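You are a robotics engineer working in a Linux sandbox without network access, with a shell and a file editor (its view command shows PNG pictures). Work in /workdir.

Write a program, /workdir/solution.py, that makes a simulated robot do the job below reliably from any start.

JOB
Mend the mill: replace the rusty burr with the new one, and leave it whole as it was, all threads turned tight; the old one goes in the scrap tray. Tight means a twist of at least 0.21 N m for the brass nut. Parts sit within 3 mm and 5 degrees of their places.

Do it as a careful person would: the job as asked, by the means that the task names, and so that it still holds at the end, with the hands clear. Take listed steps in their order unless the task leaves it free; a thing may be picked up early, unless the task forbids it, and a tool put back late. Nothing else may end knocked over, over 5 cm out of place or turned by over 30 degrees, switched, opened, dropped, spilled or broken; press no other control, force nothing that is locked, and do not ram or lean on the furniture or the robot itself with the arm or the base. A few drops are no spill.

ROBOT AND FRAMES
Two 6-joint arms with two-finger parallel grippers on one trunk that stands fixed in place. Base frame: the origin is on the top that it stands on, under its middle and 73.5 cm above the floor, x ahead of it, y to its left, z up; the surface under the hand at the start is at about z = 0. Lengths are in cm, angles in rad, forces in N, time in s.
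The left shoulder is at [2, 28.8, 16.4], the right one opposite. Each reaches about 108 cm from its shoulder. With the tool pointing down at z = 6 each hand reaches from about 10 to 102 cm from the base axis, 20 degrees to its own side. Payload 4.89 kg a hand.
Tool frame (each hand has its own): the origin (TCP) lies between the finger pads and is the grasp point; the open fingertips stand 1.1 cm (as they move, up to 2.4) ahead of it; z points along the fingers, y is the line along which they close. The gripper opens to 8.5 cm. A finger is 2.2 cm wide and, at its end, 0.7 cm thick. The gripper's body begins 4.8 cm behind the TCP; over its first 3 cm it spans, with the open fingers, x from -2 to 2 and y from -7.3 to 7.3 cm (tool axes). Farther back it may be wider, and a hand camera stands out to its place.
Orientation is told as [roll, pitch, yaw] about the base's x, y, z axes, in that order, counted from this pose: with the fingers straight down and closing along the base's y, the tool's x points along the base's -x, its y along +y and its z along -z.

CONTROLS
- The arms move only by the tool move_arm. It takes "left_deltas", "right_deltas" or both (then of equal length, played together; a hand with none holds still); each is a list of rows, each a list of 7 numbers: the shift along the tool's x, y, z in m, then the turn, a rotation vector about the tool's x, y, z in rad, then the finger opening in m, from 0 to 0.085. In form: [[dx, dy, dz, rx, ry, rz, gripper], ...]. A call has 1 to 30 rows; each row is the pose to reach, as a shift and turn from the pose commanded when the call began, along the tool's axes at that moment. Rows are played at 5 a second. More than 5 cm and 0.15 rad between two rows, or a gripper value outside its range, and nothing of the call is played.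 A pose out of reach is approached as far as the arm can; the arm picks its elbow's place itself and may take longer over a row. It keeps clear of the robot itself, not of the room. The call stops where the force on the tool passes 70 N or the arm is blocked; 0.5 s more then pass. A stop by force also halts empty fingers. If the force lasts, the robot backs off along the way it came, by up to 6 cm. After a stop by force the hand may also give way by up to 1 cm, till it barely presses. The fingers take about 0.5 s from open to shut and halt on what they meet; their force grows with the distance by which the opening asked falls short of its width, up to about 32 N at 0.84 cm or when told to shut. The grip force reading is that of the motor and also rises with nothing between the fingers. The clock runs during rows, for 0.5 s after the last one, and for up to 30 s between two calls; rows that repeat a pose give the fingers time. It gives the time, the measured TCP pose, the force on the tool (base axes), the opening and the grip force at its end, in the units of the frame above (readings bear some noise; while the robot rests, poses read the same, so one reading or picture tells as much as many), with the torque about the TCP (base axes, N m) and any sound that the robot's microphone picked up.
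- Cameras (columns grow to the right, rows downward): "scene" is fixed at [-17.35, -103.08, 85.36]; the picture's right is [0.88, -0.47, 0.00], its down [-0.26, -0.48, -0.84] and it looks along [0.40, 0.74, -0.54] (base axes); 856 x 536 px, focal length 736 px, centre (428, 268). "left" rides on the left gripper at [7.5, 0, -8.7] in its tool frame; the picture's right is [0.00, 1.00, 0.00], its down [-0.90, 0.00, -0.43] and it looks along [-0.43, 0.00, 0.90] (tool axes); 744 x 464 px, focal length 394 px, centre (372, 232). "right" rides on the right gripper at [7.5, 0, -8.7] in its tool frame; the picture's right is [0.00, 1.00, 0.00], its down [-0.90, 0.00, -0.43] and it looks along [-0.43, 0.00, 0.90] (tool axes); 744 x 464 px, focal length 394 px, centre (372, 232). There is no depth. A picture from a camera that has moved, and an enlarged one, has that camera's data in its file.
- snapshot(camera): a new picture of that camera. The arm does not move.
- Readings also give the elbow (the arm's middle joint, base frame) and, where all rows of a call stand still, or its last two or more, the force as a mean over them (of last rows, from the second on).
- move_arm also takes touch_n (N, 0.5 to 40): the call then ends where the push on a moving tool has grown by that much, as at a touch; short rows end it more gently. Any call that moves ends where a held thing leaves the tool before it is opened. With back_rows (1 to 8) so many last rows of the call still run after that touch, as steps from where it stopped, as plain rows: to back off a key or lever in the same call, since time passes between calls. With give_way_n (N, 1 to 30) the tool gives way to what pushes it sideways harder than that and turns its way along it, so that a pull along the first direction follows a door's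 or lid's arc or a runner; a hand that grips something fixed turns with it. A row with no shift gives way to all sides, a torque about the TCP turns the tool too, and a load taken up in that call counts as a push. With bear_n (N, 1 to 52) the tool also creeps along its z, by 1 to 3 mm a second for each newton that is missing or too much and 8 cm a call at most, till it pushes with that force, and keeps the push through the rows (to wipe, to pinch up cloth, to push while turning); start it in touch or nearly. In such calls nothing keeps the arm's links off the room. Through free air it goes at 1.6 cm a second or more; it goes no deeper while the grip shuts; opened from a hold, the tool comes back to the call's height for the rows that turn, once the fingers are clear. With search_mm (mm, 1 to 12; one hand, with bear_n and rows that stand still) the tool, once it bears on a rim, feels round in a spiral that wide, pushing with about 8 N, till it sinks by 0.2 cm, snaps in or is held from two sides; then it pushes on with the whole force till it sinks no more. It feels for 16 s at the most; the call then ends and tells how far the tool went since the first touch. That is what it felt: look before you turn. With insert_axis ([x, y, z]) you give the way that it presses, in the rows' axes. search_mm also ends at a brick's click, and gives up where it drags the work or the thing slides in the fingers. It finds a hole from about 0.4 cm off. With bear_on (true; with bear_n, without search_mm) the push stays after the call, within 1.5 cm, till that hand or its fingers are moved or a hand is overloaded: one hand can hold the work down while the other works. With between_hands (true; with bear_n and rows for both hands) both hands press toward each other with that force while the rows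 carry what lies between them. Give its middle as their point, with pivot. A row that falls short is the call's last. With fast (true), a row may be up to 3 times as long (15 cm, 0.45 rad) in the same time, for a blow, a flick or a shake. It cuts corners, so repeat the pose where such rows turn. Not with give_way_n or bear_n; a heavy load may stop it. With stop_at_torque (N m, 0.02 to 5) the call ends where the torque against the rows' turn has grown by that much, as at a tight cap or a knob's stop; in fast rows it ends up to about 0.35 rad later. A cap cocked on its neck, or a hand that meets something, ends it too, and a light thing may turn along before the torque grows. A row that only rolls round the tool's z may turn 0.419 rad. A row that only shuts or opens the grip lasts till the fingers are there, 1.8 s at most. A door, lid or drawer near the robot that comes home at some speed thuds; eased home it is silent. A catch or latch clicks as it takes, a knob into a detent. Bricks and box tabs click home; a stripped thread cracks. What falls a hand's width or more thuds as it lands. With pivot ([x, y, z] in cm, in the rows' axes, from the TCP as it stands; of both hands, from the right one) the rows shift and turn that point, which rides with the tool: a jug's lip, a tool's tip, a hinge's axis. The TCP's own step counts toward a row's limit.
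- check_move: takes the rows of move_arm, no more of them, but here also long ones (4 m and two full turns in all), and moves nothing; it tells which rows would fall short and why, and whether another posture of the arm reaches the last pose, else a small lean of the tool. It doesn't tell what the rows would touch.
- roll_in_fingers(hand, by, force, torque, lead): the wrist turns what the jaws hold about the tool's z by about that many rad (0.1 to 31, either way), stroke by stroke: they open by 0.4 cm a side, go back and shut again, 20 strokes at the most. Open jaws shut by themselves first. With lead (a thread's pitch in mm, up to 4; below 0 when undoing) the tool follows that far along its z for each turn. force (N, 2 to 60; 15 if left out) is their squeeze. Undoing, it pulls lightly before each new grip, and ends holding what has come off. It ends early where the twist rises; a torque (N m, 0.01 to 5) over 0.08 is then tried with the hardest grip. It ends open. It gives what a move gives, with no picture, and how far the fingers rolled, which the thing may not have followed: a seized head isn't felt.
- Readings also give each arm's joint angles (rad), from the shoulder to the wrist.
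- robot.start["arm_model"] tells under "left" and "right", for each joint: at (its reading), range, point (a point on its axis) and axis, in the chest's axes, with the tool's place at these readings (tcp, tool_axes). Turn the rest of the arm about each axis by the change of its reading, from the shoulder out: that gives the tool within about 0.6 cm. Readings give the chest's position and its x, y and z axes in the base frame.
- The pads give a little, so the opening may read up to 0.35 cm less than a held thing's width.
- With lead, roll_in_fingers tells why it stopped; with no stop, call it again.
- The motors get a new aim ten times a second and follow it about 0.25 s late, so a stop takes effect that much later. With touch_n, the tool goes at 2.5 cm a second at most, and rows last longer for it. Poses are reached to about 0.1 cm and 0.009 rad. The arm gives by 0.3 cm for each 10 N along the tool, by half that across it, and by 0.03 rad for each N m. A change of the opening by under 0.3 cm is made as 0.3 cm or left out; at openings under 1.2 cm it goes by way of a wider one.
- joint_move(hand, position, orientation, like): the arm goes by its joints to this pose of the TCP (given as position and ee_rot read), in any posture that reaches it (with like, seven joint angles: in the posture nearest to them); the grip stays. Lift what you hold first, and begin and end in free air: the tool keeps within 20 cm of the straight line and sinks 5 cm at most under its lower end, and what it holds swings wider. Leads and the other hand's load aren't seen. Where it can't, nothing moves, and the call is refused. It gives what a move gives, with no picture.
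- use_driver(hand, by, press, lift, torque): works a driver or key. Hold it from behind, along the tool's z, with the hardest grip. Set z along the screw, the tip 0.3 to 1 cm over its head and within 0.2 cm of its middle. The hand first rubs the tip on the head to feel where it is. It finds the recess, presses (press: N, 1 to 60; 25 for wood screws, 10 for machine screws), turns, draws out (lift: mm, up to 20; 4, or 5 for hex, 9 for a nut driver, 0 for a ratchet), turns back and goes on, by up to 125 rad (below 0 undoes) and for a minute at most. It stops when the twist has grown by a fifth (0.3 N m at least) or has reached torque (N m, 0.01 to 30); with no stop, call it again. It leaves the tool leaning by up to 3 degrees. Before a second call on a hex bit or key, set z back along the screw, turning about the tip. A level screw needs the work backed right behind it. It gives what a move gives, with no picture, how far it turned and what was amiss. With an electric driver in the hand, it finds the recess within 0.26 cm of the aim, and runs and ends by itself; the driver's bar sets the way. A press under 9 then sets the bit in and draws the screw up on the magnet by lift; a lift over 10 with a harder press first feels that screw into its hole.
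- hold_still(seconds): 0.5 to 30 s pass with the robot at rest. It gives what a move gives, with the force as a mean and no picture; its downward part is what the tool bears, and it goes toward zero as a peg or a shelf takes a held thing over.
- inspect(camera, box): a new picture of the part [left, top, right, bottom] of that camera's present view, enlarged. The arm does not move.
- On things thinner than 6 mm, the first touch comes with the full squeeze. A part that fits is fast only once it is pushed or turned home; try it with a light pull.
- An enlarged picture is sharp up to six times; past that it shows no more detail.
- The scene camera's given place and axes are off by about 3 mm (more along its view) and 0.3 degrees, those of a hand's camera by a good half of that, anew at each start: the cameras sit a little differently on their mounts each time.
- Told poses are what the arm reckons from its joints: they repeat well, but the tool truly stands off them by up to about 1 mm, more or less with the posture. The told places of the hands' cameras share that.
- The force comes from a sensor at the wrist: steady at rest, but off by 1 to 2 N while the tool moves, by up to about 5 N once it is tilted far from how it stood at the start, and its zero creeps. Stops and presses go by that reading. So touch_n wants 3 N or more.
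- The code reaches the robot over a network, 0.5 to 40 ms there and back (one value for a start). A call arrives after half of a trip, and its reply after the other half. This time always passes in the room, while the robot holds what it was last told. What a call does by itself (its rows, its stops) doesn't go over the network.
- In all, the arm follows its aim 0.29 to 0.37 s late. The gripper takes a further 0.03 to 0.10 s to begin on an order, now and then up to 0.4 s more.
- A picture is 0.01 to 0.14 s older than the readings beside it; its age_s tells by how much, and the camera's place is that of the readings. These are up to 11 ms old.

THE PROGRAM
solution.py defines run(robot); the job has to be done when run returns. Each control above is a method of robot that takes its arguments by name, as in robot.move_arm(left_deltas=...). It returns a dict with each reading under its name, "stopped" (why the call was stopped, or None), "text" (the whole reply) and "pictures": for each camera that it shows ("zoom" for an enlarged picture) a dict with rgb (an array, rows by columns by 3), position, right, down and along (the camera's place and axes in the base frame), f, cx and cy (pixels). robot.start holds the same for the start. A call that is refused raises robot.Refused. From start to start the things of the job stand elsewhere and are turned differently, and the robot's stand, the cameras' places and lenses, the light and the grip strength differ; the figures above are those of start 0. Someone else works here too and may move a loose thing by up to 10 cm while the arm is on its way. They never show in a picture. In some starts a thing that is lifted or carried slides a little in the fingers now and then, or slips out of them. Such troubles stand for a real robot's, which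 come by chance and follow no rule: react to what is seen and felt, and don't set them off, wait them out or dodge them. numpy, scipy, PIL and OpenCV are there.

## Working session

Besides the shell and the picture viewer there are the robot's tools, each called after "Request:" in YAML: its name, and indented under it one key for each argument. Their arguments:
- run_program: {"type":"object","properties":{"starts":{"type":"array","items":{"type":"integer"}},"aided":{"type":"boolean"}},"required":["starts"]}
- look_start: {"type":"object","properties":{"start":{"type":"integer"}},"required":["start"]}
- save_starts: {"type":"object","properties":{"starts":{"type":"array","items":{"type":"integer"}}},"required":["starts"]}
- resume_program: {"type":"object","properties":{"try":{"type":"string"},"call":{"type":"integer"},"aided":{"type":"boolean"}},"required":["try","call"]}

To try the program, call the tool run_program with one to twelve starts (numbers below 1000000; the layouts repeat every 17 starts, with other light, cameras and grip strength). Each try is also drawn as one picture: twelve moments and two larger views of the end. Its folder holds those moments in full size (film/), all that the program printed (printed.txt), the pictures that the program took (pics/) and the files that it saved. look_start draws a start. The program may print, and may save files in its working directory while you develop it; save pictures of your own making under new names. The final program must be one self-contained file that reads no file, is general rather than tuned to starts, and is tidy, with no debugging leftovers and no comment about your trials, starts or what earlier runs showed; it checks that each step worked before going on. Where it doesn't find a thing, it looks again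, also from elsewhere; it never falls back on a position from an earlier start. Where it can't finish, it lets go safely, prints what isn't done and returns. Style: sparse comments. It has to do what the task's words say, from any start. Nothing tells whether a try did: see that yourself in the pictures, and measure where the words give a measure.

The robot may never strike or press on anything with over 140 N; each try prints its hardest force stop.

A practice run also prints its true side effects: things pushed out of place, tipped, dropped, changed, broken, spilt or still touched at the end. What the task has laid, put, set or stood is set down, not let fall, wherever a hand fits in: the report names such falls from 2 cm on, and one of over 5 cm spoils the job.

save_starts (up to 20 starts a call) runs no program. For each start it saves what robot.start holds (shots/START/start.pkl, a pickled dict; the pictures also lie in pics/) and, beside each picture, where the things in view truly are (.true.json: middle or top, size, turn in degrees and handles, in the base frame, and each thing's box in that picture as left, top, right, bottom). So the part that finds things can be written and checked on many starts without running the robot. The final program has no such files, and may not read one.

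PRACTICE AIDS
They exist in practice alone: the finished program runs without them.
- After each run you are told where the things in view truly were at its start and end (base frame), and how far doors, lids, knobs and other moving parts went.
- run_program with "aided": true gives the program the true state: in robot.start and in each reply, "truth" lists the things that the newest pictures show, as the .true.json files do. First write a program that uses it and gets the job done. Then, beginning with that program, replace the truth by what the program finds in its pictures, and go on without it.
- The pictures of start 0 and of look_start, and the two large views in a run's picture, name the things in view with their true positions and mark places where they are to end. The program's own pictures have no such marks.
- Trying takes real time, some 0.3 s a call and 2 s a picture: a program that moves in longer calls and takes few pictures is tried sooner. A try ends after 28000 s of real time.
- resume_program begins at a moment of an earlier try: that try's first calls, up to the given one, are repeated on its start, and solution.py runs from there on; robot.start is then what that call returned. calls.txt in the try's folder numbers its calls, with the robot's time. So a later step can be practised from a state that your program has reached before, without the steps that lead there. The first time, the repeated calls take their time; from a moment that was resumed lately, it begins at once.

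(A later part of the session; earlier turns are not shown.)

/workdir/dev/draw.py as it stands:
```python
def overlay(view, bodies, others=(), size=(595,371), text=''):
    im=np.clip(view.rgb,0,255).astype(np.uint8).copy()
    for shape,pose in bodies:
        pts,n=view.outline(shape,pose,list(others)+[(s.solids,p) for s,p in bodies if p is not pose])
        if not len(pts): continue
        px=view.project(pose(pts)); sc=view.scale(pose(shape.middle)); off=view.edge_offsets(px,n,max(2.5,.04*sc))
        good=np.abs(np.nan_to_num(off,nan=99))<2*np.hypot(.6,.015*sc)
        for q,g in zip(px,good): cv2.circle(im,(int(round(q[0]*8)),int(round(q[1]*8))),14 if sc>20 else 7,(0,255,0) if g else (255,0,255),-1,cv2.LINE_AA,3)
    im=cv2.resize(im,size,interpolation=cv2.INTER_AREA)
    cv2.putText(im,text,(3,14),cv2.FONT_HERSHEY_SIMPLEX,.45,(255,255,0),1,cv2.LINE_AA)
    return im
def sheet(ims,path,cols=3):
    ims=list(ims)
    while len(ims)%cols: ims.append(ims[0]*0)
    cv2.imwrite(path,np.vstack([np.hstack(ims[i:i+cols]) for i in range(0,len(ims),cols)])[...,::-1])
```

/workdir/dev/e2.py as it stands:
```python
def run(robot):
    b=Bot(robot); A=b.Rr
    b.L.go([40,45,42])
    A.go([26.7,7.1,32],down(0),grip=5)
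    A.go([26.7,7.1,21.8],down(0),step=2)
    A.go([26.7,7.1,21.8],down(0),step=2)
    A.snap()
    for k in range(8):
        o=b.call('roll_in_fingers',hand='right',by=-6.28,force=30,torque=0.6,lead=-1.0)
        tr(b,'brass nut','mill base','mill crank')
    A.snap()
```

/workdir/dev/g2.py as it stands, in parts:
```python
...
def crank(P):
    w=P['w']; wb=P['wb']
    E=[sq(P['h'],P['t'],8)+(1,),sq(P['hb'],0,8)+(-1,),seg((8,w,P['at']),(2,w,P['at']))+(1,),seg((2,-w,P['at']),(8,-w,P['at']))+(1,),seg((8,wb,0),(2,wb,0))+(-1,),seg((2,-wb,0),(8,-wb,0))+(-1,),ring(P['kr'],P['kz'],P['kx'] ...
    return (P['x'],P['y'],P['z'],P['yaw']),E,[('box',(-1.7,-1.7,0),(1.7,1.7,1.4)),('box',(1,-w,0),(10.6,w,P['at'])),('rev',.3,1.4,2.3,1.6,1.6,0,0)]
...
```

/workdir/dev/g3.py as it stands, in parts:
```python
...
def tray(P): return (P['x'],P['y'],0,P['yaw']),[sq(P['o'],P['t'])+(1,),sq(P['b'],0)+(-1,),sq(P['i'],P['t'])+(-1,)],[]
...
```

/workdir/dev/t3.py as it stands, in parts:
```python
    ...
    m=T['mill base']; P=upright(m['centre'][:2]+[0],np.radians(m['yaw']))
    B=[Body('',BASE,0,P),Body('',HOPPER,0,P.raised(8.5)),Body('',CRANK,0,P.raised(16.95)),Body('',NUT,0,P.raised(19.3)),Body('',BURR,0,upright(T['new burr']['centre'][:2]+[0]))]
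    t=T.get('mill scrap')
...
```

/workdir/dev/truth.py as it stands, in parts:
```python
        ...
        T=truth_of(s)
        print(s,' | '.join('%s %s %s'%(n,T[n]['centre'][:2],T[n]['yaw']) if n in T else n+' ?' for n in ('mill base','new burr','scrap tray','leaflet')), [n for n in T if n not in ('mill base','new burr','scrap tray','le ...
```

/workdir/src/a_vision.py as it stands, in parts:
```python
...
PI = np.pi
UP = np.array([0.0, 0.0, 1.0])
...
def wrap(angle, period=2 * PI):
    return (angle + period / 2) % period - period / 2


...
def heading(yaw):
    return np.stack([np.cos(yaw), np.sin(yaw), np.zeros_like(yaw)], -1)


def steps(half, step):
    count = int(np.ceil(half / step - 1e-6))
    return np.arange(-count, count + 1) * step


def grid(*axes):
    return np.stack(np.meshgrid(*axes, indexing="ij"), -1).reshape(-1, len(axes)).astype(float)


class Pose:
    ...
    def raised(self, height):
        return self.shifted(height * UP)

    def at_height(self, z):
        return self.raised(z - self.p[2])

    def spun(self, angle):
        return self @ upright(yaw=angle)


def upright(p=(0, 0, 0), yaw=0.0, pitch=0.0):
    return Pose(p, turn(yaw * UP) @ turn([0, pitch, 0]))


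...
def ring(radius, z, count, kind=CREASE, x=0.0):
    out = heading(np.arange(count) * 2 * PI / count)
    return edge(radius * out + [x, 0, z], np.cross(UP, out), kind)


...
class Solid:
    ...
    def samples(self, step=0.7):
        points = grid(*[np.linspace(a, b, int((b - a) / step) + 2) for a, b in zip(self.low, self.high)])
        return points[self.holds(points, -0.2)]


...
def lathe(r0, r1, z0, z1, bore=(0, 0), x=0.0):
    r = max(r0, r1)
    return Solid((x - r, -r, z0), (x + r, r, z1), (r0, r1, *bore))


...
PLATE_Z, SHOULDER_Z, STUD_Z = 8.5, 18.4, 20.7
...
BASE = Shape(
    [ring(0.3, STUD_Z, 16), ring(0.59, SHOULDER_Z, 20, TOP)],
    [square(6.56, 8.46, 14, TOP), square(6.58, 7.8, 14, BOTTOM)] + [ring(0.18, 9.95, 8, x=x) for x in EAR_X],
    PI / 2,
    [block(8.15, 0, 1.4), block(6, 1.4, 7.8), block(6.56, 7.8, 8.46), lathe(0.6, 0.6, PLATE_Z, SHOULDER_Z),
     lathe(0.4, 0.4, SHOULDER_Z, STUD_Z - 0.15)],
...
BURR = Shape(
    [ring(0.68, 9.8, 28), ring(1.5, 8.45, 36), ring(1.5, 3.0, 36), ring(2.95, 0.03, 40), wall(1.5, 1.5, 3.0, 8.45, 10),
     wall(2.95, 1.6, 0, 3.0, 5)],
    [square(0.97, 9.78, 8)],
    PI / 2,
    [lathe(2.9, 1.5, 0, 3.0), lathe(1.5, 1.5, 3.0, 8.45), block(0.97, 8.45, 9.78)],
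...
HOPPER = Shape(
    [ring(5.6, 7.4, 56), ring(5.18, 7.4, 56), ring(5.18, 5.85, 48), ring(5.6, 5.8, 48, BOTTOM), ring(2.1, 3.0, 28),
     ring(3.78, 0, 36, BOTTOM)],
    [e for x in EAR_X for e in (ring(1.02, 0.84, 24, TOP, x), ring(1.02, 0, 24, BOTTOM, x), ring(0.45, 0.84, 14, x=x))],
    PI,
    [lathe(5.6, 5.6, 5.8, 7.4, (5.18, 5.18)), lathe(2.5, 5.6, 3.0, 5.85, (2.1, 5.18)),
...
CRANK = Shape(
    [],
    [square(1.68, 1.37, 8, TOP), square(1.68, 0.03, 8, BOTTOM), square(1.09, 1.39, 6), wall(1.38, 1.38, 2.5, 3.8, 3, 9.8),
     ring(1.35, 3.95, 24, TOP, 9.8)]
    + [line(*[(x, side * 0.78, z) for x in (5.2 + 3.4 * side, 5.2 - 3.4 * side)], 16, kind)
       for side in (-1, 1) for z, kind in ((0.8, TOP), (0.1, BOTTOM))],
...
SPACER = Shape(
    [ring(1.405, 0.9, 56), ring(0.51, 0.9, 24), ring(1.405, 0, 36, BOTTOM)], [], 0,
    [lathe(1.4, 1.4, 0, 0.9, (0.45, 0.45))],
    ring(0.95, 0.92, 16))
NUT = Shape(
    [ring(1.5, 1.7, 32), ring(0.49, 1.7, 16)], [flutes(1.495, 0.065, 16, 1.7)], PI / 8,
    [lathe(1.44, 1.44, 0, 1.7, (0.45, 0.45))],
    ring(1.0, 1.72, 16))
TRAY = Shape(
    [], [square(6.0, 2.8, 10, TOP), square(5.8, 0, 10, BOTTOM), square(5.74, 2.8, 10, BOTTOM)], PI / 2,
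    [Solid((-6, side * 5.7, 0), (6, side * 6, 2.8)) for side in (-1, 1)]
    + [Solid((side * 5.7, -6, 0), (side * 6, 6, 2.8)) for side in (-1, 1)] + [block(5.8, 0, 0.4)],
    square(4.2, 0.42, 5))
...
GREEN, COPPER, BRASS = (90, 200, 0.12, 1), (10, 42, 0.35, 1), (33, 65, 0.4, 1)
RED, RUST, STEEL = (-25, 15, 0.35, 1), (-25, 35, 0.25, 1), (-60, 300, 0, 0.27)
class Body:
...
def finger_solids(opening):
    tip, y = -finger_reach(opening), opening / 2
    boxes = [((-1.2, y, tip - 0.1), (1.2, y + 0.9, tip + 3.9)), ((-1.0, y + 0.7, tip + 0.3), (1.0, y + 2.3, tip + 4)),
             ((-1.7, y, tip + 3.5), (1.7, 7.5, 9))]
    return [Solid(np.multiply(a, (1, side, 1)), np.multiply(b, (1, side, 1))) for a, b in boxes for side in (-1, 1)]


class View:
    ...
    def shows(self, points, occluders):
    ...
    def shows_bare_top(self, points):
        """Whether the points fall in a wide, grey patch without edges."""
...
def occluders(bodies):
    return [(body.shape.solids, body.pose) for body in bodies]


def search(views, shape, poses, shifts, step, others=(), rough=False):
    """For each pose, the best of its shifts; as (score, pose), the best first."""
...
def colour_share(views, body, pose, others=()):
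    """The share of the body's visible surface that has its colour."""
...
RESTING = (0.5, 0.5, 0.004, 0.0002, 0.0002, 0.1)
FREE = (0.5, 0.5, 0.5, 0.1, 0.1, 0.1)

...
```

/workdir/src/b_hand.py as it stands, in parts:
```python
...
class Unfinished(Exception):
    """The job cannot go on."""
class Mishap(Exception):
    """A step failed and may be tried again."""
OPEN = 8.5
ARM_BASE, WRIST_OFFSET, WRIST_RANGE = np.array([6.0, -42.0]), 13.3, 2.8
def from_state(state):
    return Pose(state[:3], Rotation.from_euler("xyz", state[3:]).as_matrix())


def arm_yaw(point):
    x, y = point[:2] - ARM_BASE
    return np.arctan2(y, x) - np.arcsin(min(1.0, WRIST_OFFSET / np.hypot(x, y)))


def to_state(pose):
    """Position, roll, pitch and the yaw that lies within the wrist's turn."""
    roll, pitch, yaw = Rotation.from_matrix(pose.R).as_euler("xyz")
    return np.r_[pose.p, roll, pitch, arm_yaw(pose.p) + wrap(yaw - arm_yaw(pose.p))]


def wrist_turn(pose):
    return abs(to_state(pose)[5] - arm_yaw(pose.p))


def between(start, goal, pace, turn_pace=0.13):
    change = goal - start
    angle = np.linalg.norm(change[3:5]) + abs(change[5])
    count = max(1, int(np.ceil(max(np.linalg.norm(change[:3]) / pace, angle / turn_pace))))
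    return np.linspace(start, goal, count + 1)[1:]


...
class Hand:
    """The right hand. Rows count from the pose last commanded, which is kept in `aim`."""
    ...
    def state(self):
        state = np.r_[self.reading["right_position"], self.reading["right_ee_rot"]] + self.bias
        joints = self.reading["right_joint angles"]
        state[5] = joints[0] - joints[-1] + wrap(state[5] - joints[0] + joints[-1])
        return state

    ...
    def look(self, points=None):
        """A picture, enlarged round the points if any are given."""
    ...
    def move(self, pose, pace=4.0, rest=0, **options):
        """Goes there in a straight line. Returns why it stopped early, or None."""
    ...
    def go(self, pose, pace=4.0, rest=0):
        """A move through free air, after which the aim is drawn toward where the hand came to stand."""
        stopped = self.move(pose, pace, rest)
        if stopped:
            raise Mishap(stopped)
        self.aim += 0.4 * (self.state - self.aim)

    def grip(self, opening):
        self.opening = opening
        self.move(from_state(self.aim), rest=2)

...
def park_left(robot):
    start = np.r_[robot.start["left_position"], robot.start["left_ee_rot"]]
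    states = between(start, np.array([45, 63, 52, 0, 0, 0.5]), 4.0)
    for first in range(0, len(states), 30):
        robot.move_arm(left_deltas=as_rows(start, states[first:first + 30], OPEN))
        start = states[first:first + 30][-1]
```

View /workdir/pics/a.png

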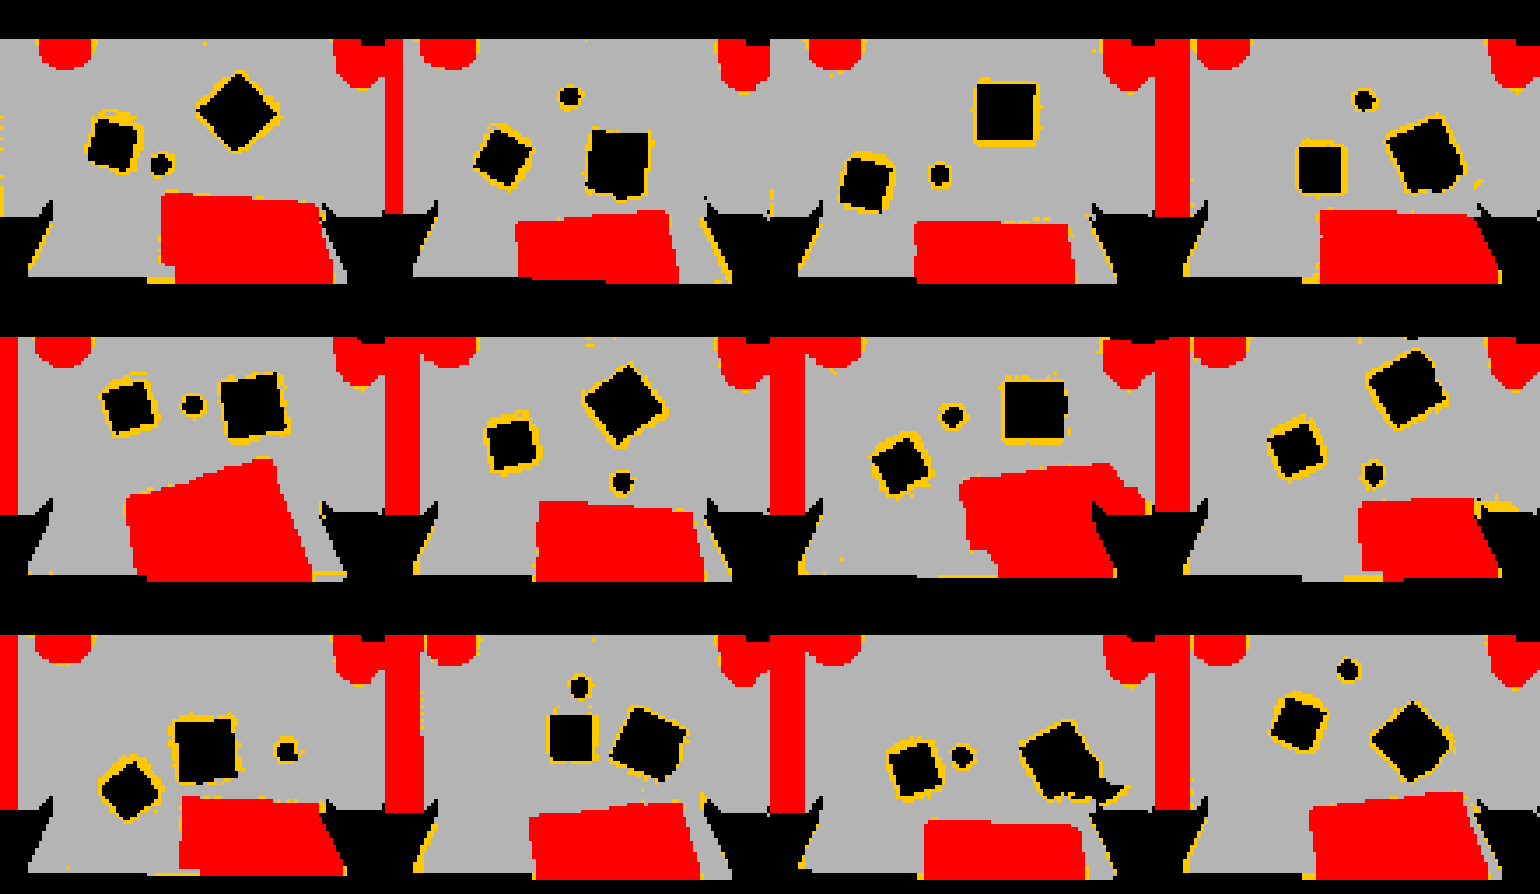

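```bash
cd /workdir; cat > src/c_job.py <<'E'

# ---------------------------------------------------------------- free space

def hand_bulk(opening):
    solids = finger_solids(opening) + [lathe(4.4, 4.4, 6.5, 7), lathe(3.2, 3.2, 6.5, 7, x=-8)]
    points = np.vstack([solid.samples(1.5) for solid in solids])
    return points[points[:, 2] < 6.8]


def wrist_bulk(point):
    links = np.array([(-10, y, 18.5) for y in (0, -6.5, -WRIST_OFFSET)] + [(-18, -WRIST_OFFSET, 20)])
    return upright(point, arm_yaw(point))((links[:, None] + ring(4.5, 0, 6)[:, :3]).reshape(-1, 3))


class Room:
    """Where the table is bare, and how far any point is from what stands on it, on a 1 cm grid."""

    LOW, SIZE = np.array([-5, -60, 0]), np.array([85, 110, 60])
    CLUTTER_HEIGHT, TRUNK_X, TRUNK_HEIGHT = 28, 9, 12

    def __init__(self, views, bodies):
        self.cells = grid(np.arange(self.SIZE[0]), np.arange(self.SIZE[1]), [0]) + self.LOW
        seen, bare = np.zeros((2, len(self.cells)), bool)
        for view in views:
            shown = view.shows(self.cells, occluders(bodies))
            seen, bare = seen | shown, bare | shown & view.shows_bare_top(self.cells)
        clutter = cv2.morphologyEx(np.uint8(seen & ~bare).reshape(self.SIZE[:2]), cv2.MORPH_OPEN, np.ones((5, 5)))
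        self.heights = np.where(clutter, self.CLUTTER_HEIGHT, -1.0)
        self.heights[:self.TRUNK_X - self.LOW[0]] = self.heights[:self.TRUNK_X - self.LOW[0]].clip(self.TRUNK_HEIGHT)
        self.margin = distance_transform_edt(bare.reshape(self.SIZE[:2]))
        self.furnish(bodies)

    def index(self, points):
        return tuple(np.clip(np.round(points - self.LOW).astype(int), 0, self.SIZE - 1).T)

    def furnish(self, bodies):
        heights = self.heights.copy()
        for body in bodies:
            points = body.pose(body.shape.bulk)
            np.maximum.at(heights, self.index(points)[:2], points[:, 2] + 0.5)
        self.distance = distance_transform_edt(np.arange(self.SIZE[2]) > heights[..., None])

    def clearance(self, hand, bulk):
        return self.distance[self.index(np.vstack([hand(bulk), wrist_bulk(hand.p)]))].min()

    def bare_margin(self, points):
        return self.margin[self.index(points)[:2]].min()


# ---------------------------------------------------------------- the job

class Part(Body):
    """Grips are poses of the hand in the part's frame. Heights are of the part's foot on the mill."""

    def __init__(self, name, shape, colour, grips, width, seat_z, entry_z):
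        super().__init__(name, shape, colour)
        self.grips, self.width, self.seat_z, self.entry_z = grips, width, seat_z, entry_z
        self.opening, self.seat_yaw = width + 1.9, 0.0


def axial_grips(height, count):
    return [upright(height * UP, k * 2 * PI / count) for k in range(count)]


WALL_GRIPS = [upright((0, y, 8.45), yaw) for y in (-5.33, 5.33) for yaw in (0, PI)]
SURVEYS = [[upright((33, y, 46), 0, 0.3) for y in (-24, -7, 8)],
           [upright((38, 4, 44), 1.3, 0.3), upright((34, -14, 46), -1.3, 0.3), upright((42, -8, 46), 0, 0.1)]]
HELD = (0.5, 0.1, 0.5, 0.03, 0.15, 0.05)
NUT_PITCH_MM, NUT_TORQUE, TIGHT = 1.25, 0.3, 0.21
GOOD_FIT = 0.5
CLEAR = 2.5


class Job:
    def __init__(self, robot):
        self.robot, self.hand = robot, Hand(robot)
        self.base, self.tray = Body("mill", BASE, GREEN), Body("scrap tray", TRAY, RED)
        self.old_burr = Part("rusty burr", BURR, RUST, axial_grips(8.3, 8), 2.91, PLATE_Z, SHOULDER_Z)
        self.new_burr = Part("new burr", BURR, STEEL, axial_grips(8.3, 8), 2.91, PLATE_Z, SHOULDER_Z)
        self.hopper = Part("hopper", HOPPER, COPPER, WALL_GRIPS, 0.57, PLATE_Z, 9.95)
        self.crank = Part("crank", CRANK, GREEN, axial_grips(2.55, 2), 3.41, 16.95, 18.3)
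        self.spacer = Part("spacer", SPACER, STEEL, axial_grips(2.55, 8), 2.8, 18.35, STUD_Z)
        self.nut = Part("brass nut", NUT, BRASS, axial_grips(2.5, 8), 2.99, 19.3, STUD_Z)
        self.stack = [self.old_burr, self.hopper, self.crank, self.spacer, self.nut]
        self.bodies = [self.base, self.tray, self.new_burr, *self.stack]
        self.held = self.grasp = self.room = None

    # ---- where things are

    def around(self, *left_out):
        if self.held:
            self.held.pose = self.hand.pose @ self.grasp
        return [body for body in self.bodies if body.pose and body not in left_out]

    def seat(self, part):
        return upright(self.base.pose.p * (1, 1, 0) + part.seat_z * UP, self.base.pose.yaw + part.seat_yaw)

    def place_mill(self, pose):
        self.base.pose = pose
        for part in self.stack:
            part.pose = self.seat(part)

    def match(self, views, body, guesses, reach, step, others=None, spread=RESTING):
        """Searches round the guesses and fits the best. Returns how well it fits, and the pose."""
        others = self.around(body) if others is None else others
        shifts = grid(steps(reach, step), steps(reach, step), [0])
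        pose = search(views, body.shape, guesses, shifts, step, others)[0][1]
        reaches = sorted({2 * step, step, min(step, 0.05), 0.04}, reverse=True)
        (share, pose), = fit(views, [(body.shape, pose, spread)], others, reaches)
        return share * (colour_share(views, body, pose, others) > 0.5), pose

    def scan(self, views, body, z=0.0):
        """Looks for an upright body all over the table."""
        shape, others = body.shape, self.around(body)
        yaws = np.arange(0, shape.period or 0.1, 1.2 / max(shape.radius, 6))
        rough = not shape.keyed.all()
        centres = grid(np.arange(14, 60, 8), np.arange(-40, 41, 8), [z])
        guesses = [upright(centre, yaw) for centre in centres for yaw in yaws[:1 if rough else None]]
        likeliest = search(views, shape, guesses, grid(steps(4, 0.4), steps(4, 0.4), [0]), 0.4, others, rough)[:4]
        found = [(score, *self.match(views, body, [upright(pose.p, yaw) for yaw in yaws] if rough else [pose], 0.4, 0.2))
                 for score, pose in likeliest]
        return next((pose for score, share, pose in found if score > 0.3 and share > 0.35), None)

    def survey(self):
        views = []
        for poses in SURVEYS:
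            for pose in poses:
                self.hand.go(from_state(self.hand.aim).at_height(pose.p[2]))
                self.hand.go(pose, rest=1)
                views.append(self.hand.look())
            if not self.base.pose:
                self.find_mill(views)
            for body in (self.tray, self.new_burr):
                body.pose = body.pose or self.scan(views, body)
            if all(body.pose for body in self.bodies):
                self.room = Room(views, self.around())
                return
        raise Unfinished("not found: " + ", ".join(body.name for body in self.bodies if not body.pose))

    def find_mill(self, views):
        hopper = self.scan(views, self.hopper, PLATE_Z)
        if hopper:
            self.hopper.pose = hopper
            turns = [upright(hopper.p * (1, 1, 0), yaw) for yaw in np.arange(0, 2 * PI, 0.08)]
            _, self.crank.pose = self.match(views, self.crank, [t.raised(self.crank.seat_z) for t in turns], 0.2, 0.2)
            _, base = self.match(views, self.base, turns[:20], 0.2, 0.2)
            self.crank.seat_yaw = self.crank.pose.yaw - base.yaw
            self.place_mill(base)

    def calibrate(self):
        """Views from all round the mill give its pose, its pins' line and the camera's true mount."""
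        hand, views = self.hand, []
        yaws = self.base.pose.yaw + np.arange(4) * PI / 2
        for yaw in sorted(yaws, key=lambda yaw: wrap(yaw - arm_yaw(self.base.pose.p))):
            poses = [upright(self.base.pose.p + 29 * UP - back * heading(yaw + a), yaw + a)
                     for back in (6, 1) for a in (0, 0.4, -0.4)]
            pose = next((p for p in poses if wrist_turn(p) < WRIST_RANGE and hand.reaches(p)), None)
            if pose:
                self.travel(pose)
                views.append(hand.look())
        if len(views) < 3:
            raise Unfinished("the mill cannot be seen from enough sides")
        bodies = [self.base, self.hopper, self.crank, self.nut]
        for reaches in ((0.5, 0.3, 0.15), (0.15, 0.08, 0.05, 0.04)):
            items = [(body.shape, body.pose, RESTING if body is self.base else SEATED) for body in bodies]
            for body, (share, pose) in zip(bodies, fit(views, items, self.around(*bodies), reaches, calibrate=True)):
                body.pose, body.share = pose, share
            ears = [upright(self.hopper.pose.p, self.base.pose.yaw + a) for a in (0, PI / 2)]
            _, self.hopper.pose = self.match(views, self.hopper, ears, 0.2, 0.1, spread=SEATED)
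            _, self.nut.pose = self.match(views, self.nut, [self.nut.pose.spun(a) for a in steps(0.2, 0.07)], 0.2, 0.07)
        base = self.base.pose.spun(PI / 2 * round(wrap(self.hopper.pose.yaw - self.base.pose.yaw) / (PI / 2)))
        for part in (self.old_burr, self.new_burr, self.crank, self.spacer):
            part.seat_yaw = self.crank.pose.yaw - base.yaw
        self.place_mill(base)

    def check_mill(self, view):
        share, pose = self.match([view], self.base, [self.base.pose], 0.3, 0.1)
        if share < GOOD_FIT:
            raise Mishap("the mill is not where it was")
        self.place_mill(pose)

    def check_resting(self, body):
        if body in self.stack:
            return self.check_mill(self.hand.look(self.base.pose(BASE.edges[:, :3])))
        view = self.hand.look(body.pose(1.2 * body.shape.bulk))
        turns = steps(min(body.shape.period / 2, 1.2 / body.shape.radius), 0.15 / body.shape.radius)
        share, pose = self.match([view], body, [body.pose.spun(a) for a in turns], 1.0, 0.12)
        if share < GOOD_FIT:
            raise Mishap(f"the {body.name} is not where it was")
        body.pose = pose

    def check_grasp(self):
        """Measures how the held part sits in the fingers."""
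        part, hand = self.held, self.hand
        if abs(hand.width - part.width) > 0.4:
            raise Mishap(f"the {part.name} has left the fingers")
        view = hand.look((hand.pose @ self.grasp)(part.shape.bulk))
        view.hand = Pose()
        for slide, swing, step in ((0.3, 0.1, 0.08), (1.6, 0.7, 0.16)):
            swings = steps(swing, min(0.1, 2 * step / np.linalg.norm(self.grasp(part.shape.bulk), axis=1).max()))
            guesses = [upright(pitch=a) @ self.grasp for a in swings]
            shifts = grid(steps(slide, step), steps(0.15, step), steps(slide, step))
            pose = search([view], part.shape, guesses, shifts, step)[0][1]
            (share, pose), = fit([view], [(part.shape, pose, HELD)])
            if share > GOOD_FIT:
                self.grasp = pose
                return
        raise Mishap(f"the {part.name} cannot be made out in the fingers")

    # ---- getting about

    def bulk(self, opening=None):
        points = hand_bulk(opening or max(self.hand.width, self.hand.opening))
        return np.vstack([points, self.grasp(self.held.shape.bulk[::3])]) if self.held else points

    def travel(self, goal):
        """Across at the lowest height that is clear all the way."""
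        start, bulk = from_state(self.hand.aim), self.bulk()
        self.room.furnish(self.around(self.held))
        path = [from_state(state) for state in between(self.hand.aim, to_state(goal), 1.5)]
        height = max(min(start.p[2], goal.p[2]), CLEAR - bulk[:, 2].min())
        while min(self.room.clearance(pose.at_height(height), bulk) for pose in path) < CLEAR and height < 46:
            height += 1
        for pose in (start.at_height(height), goal.at_height(height)):
            if np.abs(to_state(pose) - self.hand.aim).max() > 0.1:
                self.hand.go(pose, pace=3.0)
        self.hand.go(goal, pace=3.0, rest=1)

    def best_pose(self, poses, costs, bulk):
        """Of the hand poses within reach, the one that best trades its cost against clearance."""
        clearances = np.array([self.room.clearance(pose, bulk) for pose in poses])
        turns = np.array([wrist_turn(pose) for pose in poses])
        costs = costs + 0.3 * turns + 4 * np.maximum(4 - clearances, 0)
        for i in [i for i in np.argsort(costs) if turns[i] < WRIST_RANGE][:60]:
            above = poses[i].at_height(max(poses[i].p[2], self.hand.aim[2]))
            if self.hand.reaches(above, poses[i]):
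                return i
        raise Mishap("no pose within reach")

    def seats(self, part):
        seat, period = self.seat(part), max(part.shape.period, PI / 4)
        return [seat.spun(a) for a in np.arange(0, 2 * PI - 0.01, period)]

    # ---- taking and leaving parts

    def approach(self, part):
        """Brings the open fingers round the part."""
        hand = self.hand
        grips = part.grips[2::4] if part is self.spacer and part in self.stack else part.grips
        self.room.furnish(self.around(part, *(self.stack + [self.base]) * (part in self.stack)))
        turns = np.array([min(wrist_turn(seat @ grip) for seat in self.seats(part)) for grip in grips])
        costs = 0.3 * turns + 20 * (turns > WRIST_RANGE)
        grip = grips[self.best_pose([part.pose @ grip for grip in grips], costs, hand_bulk(part.opening))]
        top = STUD_Z if part in self.stack else part.pose.p[2] + part.shape.height
        hand.opening = OPEN
        self.travel((part.pose @ grip).at_height(top + 7))
        self.check_resting(part)
        goal = part.pose @ grip
        hand.opening = part.opening
        hand.align(goal.at_height(max(goal.p[2] + 3, top + 3.5)))
        if hand.descend(goal.p[2]):
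            raise Mishap(f"the fingers met something on the way to the {part.name}")
        return grip

    def take(self, part):
        grip = self.approach(part)
        self.hand.grip(0)
        if abs(self.hand.width - part.width) > 0.4:
            raise Mishap(f"the fingers missed the {part.name}")
        self.lift(part, grip.inverse)

    def lift(self, part, grasp):
        hand, self.held, self.grasp = self.hand, part, grasp
        height = 3.0 + STUD_Z * (part in self.stack) - grasp.p[2]
        self.stack = [other for other in self.stack if other is not part]
        stopped = hand.move(from_state(hand.aim).at_height(height), pace=1.0, touch_n=18)
        if stopped:
            raise Mishap(stopped)
        self.check_grasp()

    def release(self):
        part, hand = self.held, self.hand
        part.pose = upright((hand.pose @ self.grasp).p, (hand.pose @ self.grasp).yaw)
        hand.grip(part.opening)
        self.held = None
        top = STUD_Z if part in self.stack else part.pose.p[2] + part.shape.height
        hand.go(from_state(hand.aim).at_height(top + 3.5), pace=1.5)
        hand.opening = OPEN
        hand.go(upright(hand.aim[:3] + 3.5 * UP, hand.aim[5]), rest=2)

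    def set_down(self, target):
        part, hand = self.held, self.hand
        self.travel(target.raised(2.0) @ self.grasp.inverse)
        self.check_grasp()
        goal = target @ self.grasp.inverse
        hand.go(goal.raised(1.2))
        touched = hand.descend(goal.p[2] - 0.5)
        if not touched or hand.state[2] > goal.p[2] + 0.4:
            raise Mishap(f"the {part.name} did not come down where it should")
        self.release()
        part.pose = part.pose.at_height(target.p[2])
        self.check_resting(part)

    def free_spot(self):
        part = self.held
        scrap = Body("room for the scrap", BURR, RUST, self.tray.pose)
        self.room.furnish(self.around(part) + [scrap])
        spots = [upright(p, yaw) for p in grid(np.arange(16, 54, 2), np.arange(-34, 30, 2), [0])
                 for yaw in np.arange(8) * PI / 4]
        spots = [spot for spot in spots if self.room.bare_margin(spot(part.shape.bulk[::5])) > 3]
        costs = np.array([0.2 * np.linalg.norm((spot.p - self.base.pose.p)[:2]) for spot in spots])
        return spots[self.best_pose([spot @ self.grasp.inverse for spot in spots], costs, self.bulk(part.opening))]

    def lay_aside(self, part):
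        if self.held is not part:
            self.take(part)
        self.set_down(self.free_spot())

    def scrap(self, part):
        self.take(part)
        self.room.furnish(self.around(part, self.tray))
        places = [self.tray.pose.raised(0.4).spun(k * PI / 4) for k in range(8)]
        place = places[self.best_pose([place @ self.grasp.inverse for place in places], 0, self.bulk(part.opening))]
        self.travel(place.raised(5.5) @ self.grasp.inverse)
        self.check_resting(self.tray)
        self.set_down(upright(self.tray.pose.p + 0.4 * UP, place.yaw))

    def mount(self, part):
        hand = self.hand
        self.take(part)
        self.room.furnish(self.around(part, self.base, *self.stack))
        choice = self.best_pose([seat @ self.grasp.inverse for seat in self.seats(part)], 0, self.bulk())

        def goal(z):
            return self.seats(part)[choice].at_height(z) @ self.grasp.inverse

        self.travel(goal(STUD_Z + 3))
        self.check_mill(hand.look(self.base.pose(BASE.edges[:, :3])))
        self.check_grasp()
        hand.align(goal(STUD_Z + 1))
        if part.entry_z < STUD_Z:
            if hand.descend(goal(part.entry_z + 0.6).p[2]):
                raise Mishap(f"the {part.name} met something")
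            hand.align(goal(part.entry_z + 0.6))
        hand.descend(goal(part.seat_z - 0.4).p[2], 6)
        gap = (hand.pose @ self.grasp).p[2] - part.seat_z
        if gap > (1.1 if part is self.nut else 0.3):
            raise Mishap(f"the {part.name} stands {gap:.1f} cm over its seat")
        self.stack.append(part)
        if part is not self.nut:
            self.release()
            self.check_mill(hand.look(self.base.pose(BASE.edges[:, :3])))

    # ---- the nut

    def roll(self, by, **options):
        hand = self.hand
        reply = hand.call("roll_in_fingers", hand="right", by=by, lead=np.sign(by) * NUT_PITCH_MM, **options)
        hand.aim, hand.opening = hand.state, hand.width
        return reply

    def unscrew(self):
        hand = self.hand
        grip = self.approach(self.nut)
        for _ in range(4):
            reply = self.roll(-31.0, force=30, torque=0.6)
            if abs(hand.width - self.nut.width) < 0.4:
                hand.opening = 0
                return self.lift(self.nut, grip.inverse)
        raise Mishap("the nut does not come off")

    def tighten(self):
        hand = self.hand
        for _ in range(4):
            reply = self.roll(31.0, force=20, torque=NUT_TORQUE)
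            if reply["stopped"]:
                break
        self.release()

    def run(self):
        park_left(self.robot)
        self.survey()
        self.calibrate()
        self.unscrew()
        for part in (self.nut, self.spacer, self.crank, self.hopper):
            self.lay_aside(part)
        self.scrap(self.old_burr)
        for part in (self.new_burr, self.hopper, self.crank, self.spacer, self.nut):
            self.mount(part)
        self.tighten()


def run(robot):
    Job(robot).run()
E
python3 - <<'E'
s=open('/workdir/src/b_hand.py').read()
s=s.replace('''    def grip(self, opening):''','''    def align(self, pose):
        """Goes there, and corrects until the hand stands within half a millimetre sideways."""
        self.go(pose, pace=2.0, rest=1)
        for _ in range(6):
            miss = to_state(pose) - self.state
            if np.linalg.norm(miss[:2]) < 0.05:
                return
            self.go(from_state(self.aim + 0.8 * miss), rest=1)

    def descend(self, z, push=4.0):
        """Straight down to that height. Returns whether a touch ended it."""
        return bool(self.move(from_state(self.aim).at_height(z), pace=0.3, touch_n=push))

    def grip(self, opening):''')
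open('/workdir/src/b_hand.py','w').write(s)
s=open('/workdir/src/a_vision.py').read()
s=s.replace('''FREE = (''','''SEATED = (0.3, 0.3, 0.1, 0.02, 0.02, 0.1)
FREE = (''')
open('/workdir/src/a_vision.py','w').write(s)
E
cat > dev/harness.py <<'E'

# ================= dev harness
import time as _time, pickle as _pickle, traceback as _tb, os as _os
exec_draw=1
E
cat dev/draw.py >> dev/harness.py
cat >> dev/harness.py <<'E'
_TRUE={}; _IMS=[]; _N=[0]; _J=[None]; _DEPTH=[0]
_NAMES={'mill':'mill base','hopper':'mill hopper','crank':'mill crank'}
def _f(v,n=2): return '['+' '.join('%.*f'%(n,x) for x in v)+']'
def _log(*a): print('%4d'%_N[0],' '*_DEPTH[0],*a)
class _Robot:
    def __init__(s,r): s._r=r; s.start=r.start; s.Refused=r.Refused
    def __getattr__(s,n):
        def call(**kw):
            o=getattr(s._r,n)(**kw); _N[0]+=1
            if o.get('truth'):
                _TRUE.clear(); _TRUE.update({t['name']:t for t in o['truth']})
            snd=[l for l in o['text'].split('\n') if any(w in l for w in ('sound','heard','microphone','out of reach'))]
            if n=='roll_in_fingers' or 'search_mm' in kw or 'bear_n' in kw:
                _log(n,{k:v for k,v in kw.items() if 'delt' not in k},' | '.join(l for l in o['text'].split('\n') if not any(x in l for x in ('chest','elbow','joint','left_'))).replace('right_',''))
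            elif o.get('stopped') or snd:
                _log('stop:',(o.get('stopped') or '')[:90].replace('the force on the tool changed by as much as was asked','TOUCH'),snd or '',o.get('right_position'),'F',o.get('right_contact_force'),'w',o.get('right_gripper_width'))
            return o
        return call
def _truth(name):
    t=_TRUE.get(_NAMES.get(name,name))
    return 'TRUE %s y%s t%s z%s'%(t['centre'][:2],t['yaw'],t['tilt'],t['foot_top_z'][0]) if t else ''
_fit=fit
def fit(views,items,others=(),*a,**k):
    r=_fit(views,items,others,*a,**k); _J[0].lastfit=(views,items,others,r); return r
def _show(name,hand=None):
    views,items,others,r=_J[0].lastfit
    q,p=r[0]; w=hand@p if hand else p
    _log('%s q%.2f %s y%.1f t%.1f'%(name,q,_f(w.p),np.degrees(w.yaw),np.degrees(w.tilt)),('grasp %s rpy%s'%(_f(p.p),_f(Rotation.from_matrix(p.R).as_euler('xyz',degrees=True),1)) if hand else ''),_truth(name),'#%d'%len(_IMS))
    _IMS.append(overlay(views[-1],[(it[0],x[1]) for it,x in zip(items,r)],occluders(others),(446,278),'#%d %s %.2f'%(len(_IMS),name,q)))
def _wrap(cls,name,before=None,after=None):
    if not hasattr(cls,name): return
    f=getattr(cls,name)
    def g(self,*a,**k):
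        if before: before(self,*a,**k)
        _DEPTH[0]+=bool(before)
        try: r=f(self,*a,**k)
        except Exception as e:
            if not getattr(e,'_seen',0): _log('!!',name,type(e).__name__,e); e._seen=1
            if after and name.startswith('check'):
                try: after(self,None,*a,**k)
                except Exception: pass
            raise
        finally: _DEPTH[0]-=bool(before)
        if after: after(self,r,*a,**k)
        return r
    setattr(cls,name,g)
def _head(name): return lambda j,*a,**k:_log('==',name,*[getattr(x,'name','') for x in a],'t=%.0f'%j.hand.reading['time'])
for _n in ('survey','calibrate','unscrew','lay_aside','scrap','mount','tighten','recover','right_up','inspect_mill'): _wrap(Job,_n,_head(_n))
_wrap(Job,'check_mill',after=lambda j,r,*a,**k:_show('mill'))
_wrap(Job,'check_resting',after=lambda j,r,b,**k:b not in j.stack and _show(b.name))
_wrap(Job,'check_grasp',after=lambda j,r,**k:_show(j.held.name,j.hand.pose))
_wrap(Job,'check_seated',after=lambda j,r,b,*a,**k:_show(b.name))
_wrap(Job,'calibrate',after=lambda j,r:_log('mount',_f(j.hand.mount_error[:3],3),_f(j.hand.mount_error[3:]*1e3,1),[(b.name,round(getattr(b,'share',0),2)) for b in j.bodies if hasattr(b,'share')],_f(j.base.pose.p),'yaw %.1f crank %.1f'%(np.degrees(j.base.pose.yaw),np.degrees(j.crank.pose.yaw)),_truth('mill')))
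_wrap(Hand,'align',after=lambda h,r,p:_log('align miss mm',_f((h.state-to_state(p))[:3]*10,1),'mrad',_f((h.state-to_state(p))[3:]*1e3,0)))
_wrap(Hand,'grip',after=lambda h,r,o:o==0 and _log('grip w',h.width,'F',h.force))
_init=Job.__init__
def _i(j,r): _J[0]=j; _init(j,r)
Job.__init__=_i
_run=run
def run(robot):
    t=_time.time()
    try: _run(_Robot(robot))
    except Exception: _log('CRASH',_tb.format_exc()[-900:])
    _log('end; real %.0f s, cpu %.0f s'%(_time.time()-t,_time.process_time()))
    for k in range(0,len(_IMS),16): sheet(_IMS[k:k+16],'fits%d.jpg'%(k//16),4)
E
cat > dev/build.sh <<'E'
#!/bin/bash
# usage: build.sh [extra files]; the harness sends its log to log.txt
cd /workdir; cat src/a_vision.py src/b_hand.py src/c_job.py "$@" > solution.py; python3 -m py_compile solution.py
E
chmod +x dev/build.sh
sed -i "s/^def _log(\*a): print('%4d'%_N\[0\],' '\*_DEPTH\[0\],\*a)/_LOG=open('log.txt','w',buffering=1)\ndef _log(*a): print('%4d'%_N[0],' '*_DEPTH[0],*a,file=_LOG)/" dev/harness.py
dev/build.sh dev/harness.py
```

```text
(no output)
```

Request:
run_program:
  starts: [0]
  aided: true

```text
start 0: the program ran to its end; ended at 294 s after 38 calls; force stops 0; side effects: none; picture: runs/016_start0/film.png
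truly, at the start (base frame, cm): mill base middle [26.7, 7.1, 10.3], turned -138.0 degrees; new burr middle [41.5, -14.7, 4.9], turned 68.0 degrees; mill hopper middle [26.7, 7.1, 12.2], turned -138.0 degrees; mill crank middle [23.1, 3.9, 18.9], turned -138.0 degrees; spacer middle [26.7, 7.1, 18.8], turned -138.0 degrees; brass nut middle [26.7, 7.1, 20.1], turned -138.0 degrees; rusty burr middle [26.7, 7.1, 13.4], turned -138.0 degrees; mill scrap top [35.6, -28.1, 0.4], turned -105.0 degrees; leaflet middle [61.5, 6.7, 13.3], turned -94.0 degrees
truly, at the end (base frame, cm): mill base middle [26.7, 7.0, 10.3], turned -138.0 degrees; new burr middle [41.5, -14.7, 4.9], turned 68.0 degrees; mill hopper middle [26.7, 7.0, 12.2], turned -138.0 degrees; mill crank middle [23.1, 3.8, 18.7], turned -138.0 degrees; spacer middle [26.7, 7.0, 18.9], turned -137.0 degrees; brass nut middle [26.7, 7.0, 20.9], turned 20.0 degrees; rusty burr middle [26.7, 7.0, 13.4], turned -138.0 degrees; mill scrap top [35.6, -28.1, 0.4], turned -105.0 degrees; leaflet middle [61.5, 6.7, 13.3], turned -94.0 degrees; scrap tray middle [35.6, -28.1, 1.4], turned -105.0 degrees
```

```bash
cd /workdir; cat $(ls -d runs/* | tail -1)/log.txt
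```

```text
   1  == survey t=0
  10  == calibrate t=11
  27  mount [0.261 -0.178 0.010] [-1.2 2.8 -0.2] [('mill', np.float64(0.9)), ('hopper', np.float64(0.92)), ('crank', np.float64(0.64)), ('brass nut', np.float64(0.9))] [26.54 7.07 0.00] yaw 42.0 crank -136.6 TRUE [26.7, 7.1] y-138.0 t0 z0.0
  27  == unscrew t=34
  32   mill q0.75 [26.55 7.07 0.00] y41.8 t0.0  TRUE [26.7, 7.1] y-138.0 t0 z0.0 #0
  33   align miss mm [-0.3 -0.1 -0.2] mrad [6 3 -4]
  35   roll_in_fingers {'hand': 'right', 'by': -31.0, 'lead': np.float64(-1.25), 'force': 30, 'torque': 0.6} time: 114.9 | position: [26.65, 7.04, 22.06] | ee_rot: [-0.003, -0.009, -2.754] | contact_force: [-0.5, -0.2, 0.3] | mean force: [-0.48, -0.25, 0.18] | torque: [0.02, -0.07, 0.0] | gripper_width: 4.63 | grasp_force: 0.1 | fingers rolled: -15.359 | strokes: 6
  36   roll_in_fingers {'hand': 'right', 'by': -31.0, 'lead': np.float64(-1.25), 'force': 30, 'torque': 0.6} time: 178.5 | position: [26.66, 7.07, 22.27] | ee_rot: [0.017, -0.009, -2.747] | contact_force: [0.0, -0.3, 0.0] | mean force: [-0.07, -0.33, 0.03] | torque: [0.06, -0.03, 0.02] | gripper_width: 4.55 | grasp_force: 0.1 | fingers rolled: -12.566 | strokes: 5
  37   roll_in_fingers {'hand': 'right', 'by': -31.0, 'lead': np.float64(-1.25), 'force': 30, 'torque': 0.6} time: 242.6 | position: [26.65, 7.08, 22.5] | ee_rot: [0.018, -0.012, -2.754] | contact_force: [0.0, -0.3, 0.1] | mean force: [-0.07, -0.51, -0.56] | torque: [0.08, -0.02, 0.0] | gripper_width: 4.52 | grasp_force: 0.1 | fingers rolled: -12.566 | strokes: 5
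  38   roll_in_fingers {'hand': 'right', 'by': -31.0, 'lead': np.float64(-1.25), 'force': 30, 'torque': 0.6} time: 294.4 | position: [26.67, 7.03, 22.73] | ee_rot: [0.016, -0.004, 2.974] | contact_force: [-0.4, -0.3, 0.3] | mean force: [-0.03, -0.3, 0.24] | torque: [0.06, -0.07, 0.01] | gripper_width: 4.52 | grasp_force: 0.0 | fingers rolled: -5.69 | strokes: 5 | stopped: the twist at the wrist rose to the torque asked for
  38   !! unscrew Mishap the nut does not come off
  38  CRASH Traceback (most recent call last):
  File "solution.py", line 1064, in run
    try: _run(_Robot(robot))
         ~~~~^^^^^^^^^^^^^^^
  File "solution.py", line 982, in run
    Job(robot).run()
    ~~~~~~~~~~~~~~^^
  File "solution.py", line 972, in run
    self.unscrew()
    ~~~~~~~~~~~~^^
  File "solution.py", line 1038, in g
    try: r=f(self,*a,**k)
           ~^^^^^^^^^^^^^
  File "solution.py", line 958, in unscrew
    raise Mishap("the nut does not come off")
<run_path>.Mishap: the nut does not come off

  38  end; real 339 s, cpu 7 s
```

View /workdir/runs/016_start0/film.png

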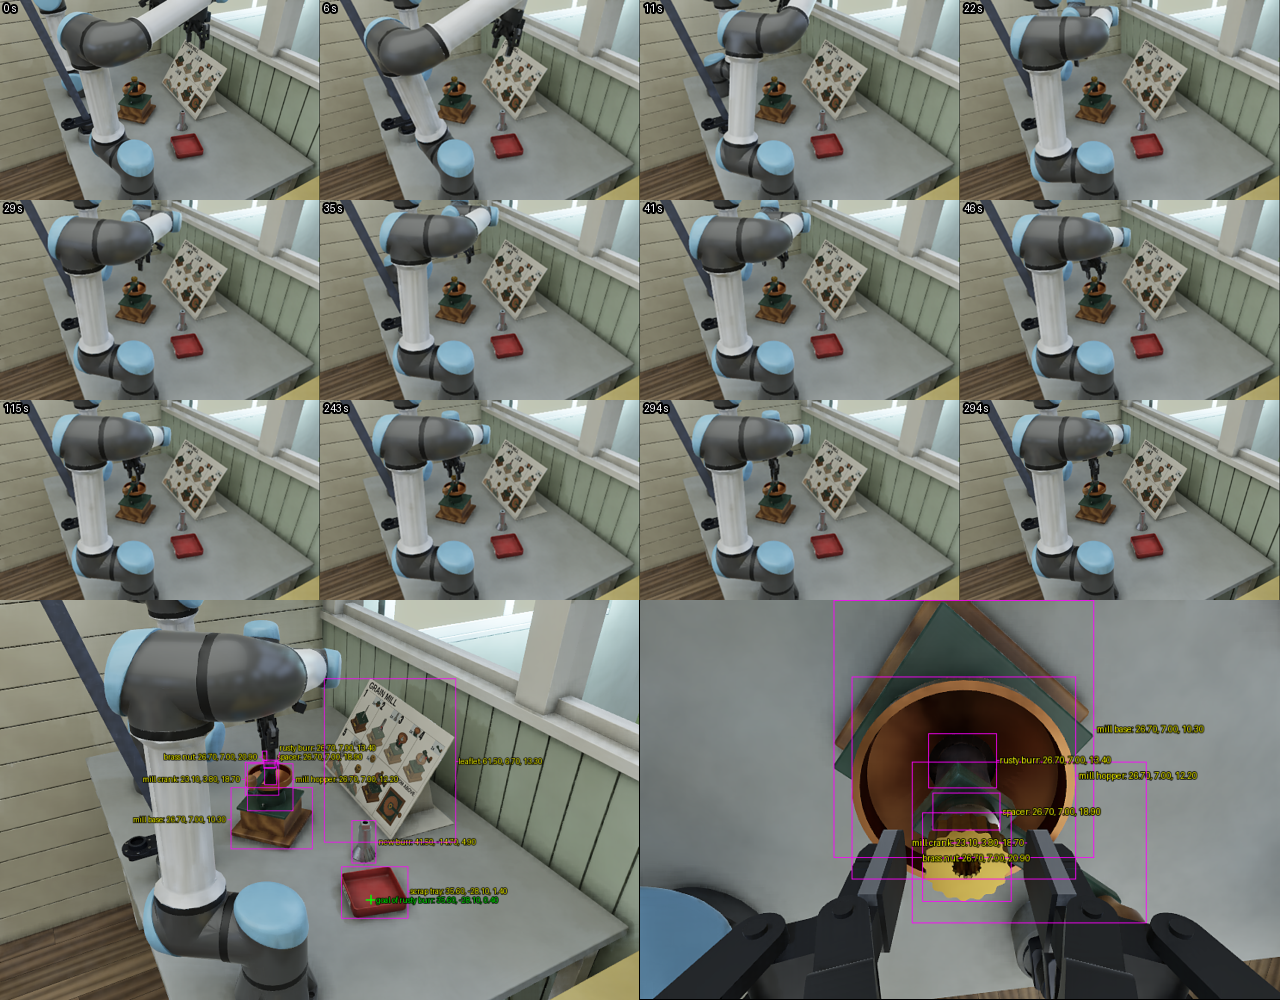

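```bash
cd /workdir; ls -la --time-style=full-iso runs/016_start0 runs/016_start0/film runs/015_start0/survey.pkl runs/015_start7/survey.pkl runs/015_start15/survey.pkl runs/016_start0/pics| cut -c30-; cat runs/016_start0/calls.txt | tail -14; uptime
```

```text
054 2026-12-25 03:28:58.789840226 +0000 runs/015_start0/survey.pkl
054 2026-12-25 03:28:34.708229502 +0000 runs/015_start15/survey.pkl
054 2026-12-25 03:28:32.688650027 +0000 runs/015_start7/survey.pkl



4096 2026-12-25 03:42:02.486982138 +0000 .
4096 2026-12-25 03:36:06.050967105 +0000 ..
 746 1970-01-01 00:00:00.000000000 +0000 calls.txt
4096 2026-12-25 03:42:02.418982136 +0000 film
0085 1970-01-01 00:00:00.000000000 +0000 film.png
5782 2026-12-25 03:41:45.272979237 +0000 fits0.jpg
2581 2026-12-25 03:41:45.261140039 +0000 log.txt
4096 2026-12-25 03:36:45.522968769 +0000 pics
   0 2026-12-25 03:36:06.386967119 +0000 printed.txt
9995 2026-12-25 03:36:06.056700361 +0000 solution.py



96 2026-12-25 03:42:02.418982136 +0000 .
96 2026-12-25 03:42:02.486982138 +0000 ..
66 1970-01-01 00:00:00.000000000 +0000 00_0s.png
59 1970-01-01 00:00:00.000000000 +0000 01_6s.png
08 1970-01-01 00:00:00.000000000 +0000 02_11s.png
91 1970-01-01 00:00:00.000000000 +0000 03_22s.png
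15 1970-01-01 00:00:00.000000000 +0000 04_29s.png
94 1970-01-01 00:00:00.000000000 +0000 05_35s.png
17 1970-01-01 00:00:00.000000000 +0000 06_41s.png
32 1970-01-01 00:00:00.000000000 +0000 07_46s.png
67 1970-01-01 00:00:00.000000000 +0000 08_115s.png
16 1970-01-01 00:00:00.000000000 +0000 09_243s.png
75 1970-01-01 00:00:00.000000000 +0000 10_294s.png
34 1970-01-01 00:00:00.000000000 +0000 11_294s.png



96 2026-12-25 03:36:45.522968769 +0000 .
96 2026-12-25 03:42:02.486982138 +0000 ..
91 1970-01-01 00:00:00.000000000 +0000 000_left.json
52 1970-01-01 00:00:00.000000000 +0000 000_left.png
88 1970-01-01 00:00:00.000000000 +0000 000_right.json
57 1970-01-01 00:00:00.000000000 +0000 000_right.png
96 1970-01-01 00:00:00.000000000 +0000 000_scene.json
44 1970-01-01 00:00:00.000000000 +0000 000_scene.png
95 1970-01-01 00:00:00.000000000 +0000 005_right.json
96 1970-01-01 00:00:00.000000000 +0000 005_right.png
90 1970-01-01 00:00:00.000000000 +0000 008_right.json
35 1970-01-01 00:00:00.000000000 +0000 008_right.png
88 1970-01-01 00:00:00.000000000 +0000 012_right.json
59 1970-01-01 00:00:00.000000000 +0000 012_right.png
96 1970-01-01 00:00:00.000000000 +0000 019_right.json
98 1970-01-01 00:00:00.000000000 +0000 019_right.png
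95 1970-01-01 00:00:00.000000000 +0000 023_right.json
95 1970-01-01 00:00:00.000000000 +0000 023_right.png
97 1970-01-01 00:00:00.000000000 +0000 028_right.json
70 1970-01-01 00:00:00.000000000 +0000 028_right.png
99 1970-01-01 00:00:00.000000000 +0000 032_right.json
93 1970-01-01 00:00:00.000000000 +0000 032_right.png
94 1970-01-01 00:00:00.000000000 +0000 039_zoom.json
79 1970-01-01 00:00:00.000000000 +0000 039_zoom.png
25 33.1 s move_arm
26 34.1 s move_arm
27 34.2 s snapshot
28 35.3 s check_move
29 36.2 s move_arm
30 41.2 s move_arm
31 42.3 s move_arm
32 42.3 s inspect
33 43.6 s move_arm
34 46.2 s move_arm
35 114.9 s roll_in_fingers
36 178.5 s roll_in_fingers
37 242.6 s roll_in_fingers
38 294.4 s roll_in_fingers
 03:42:35 up  1:16,  0 users,  load average: 0.25, 0.10, 0.09
```

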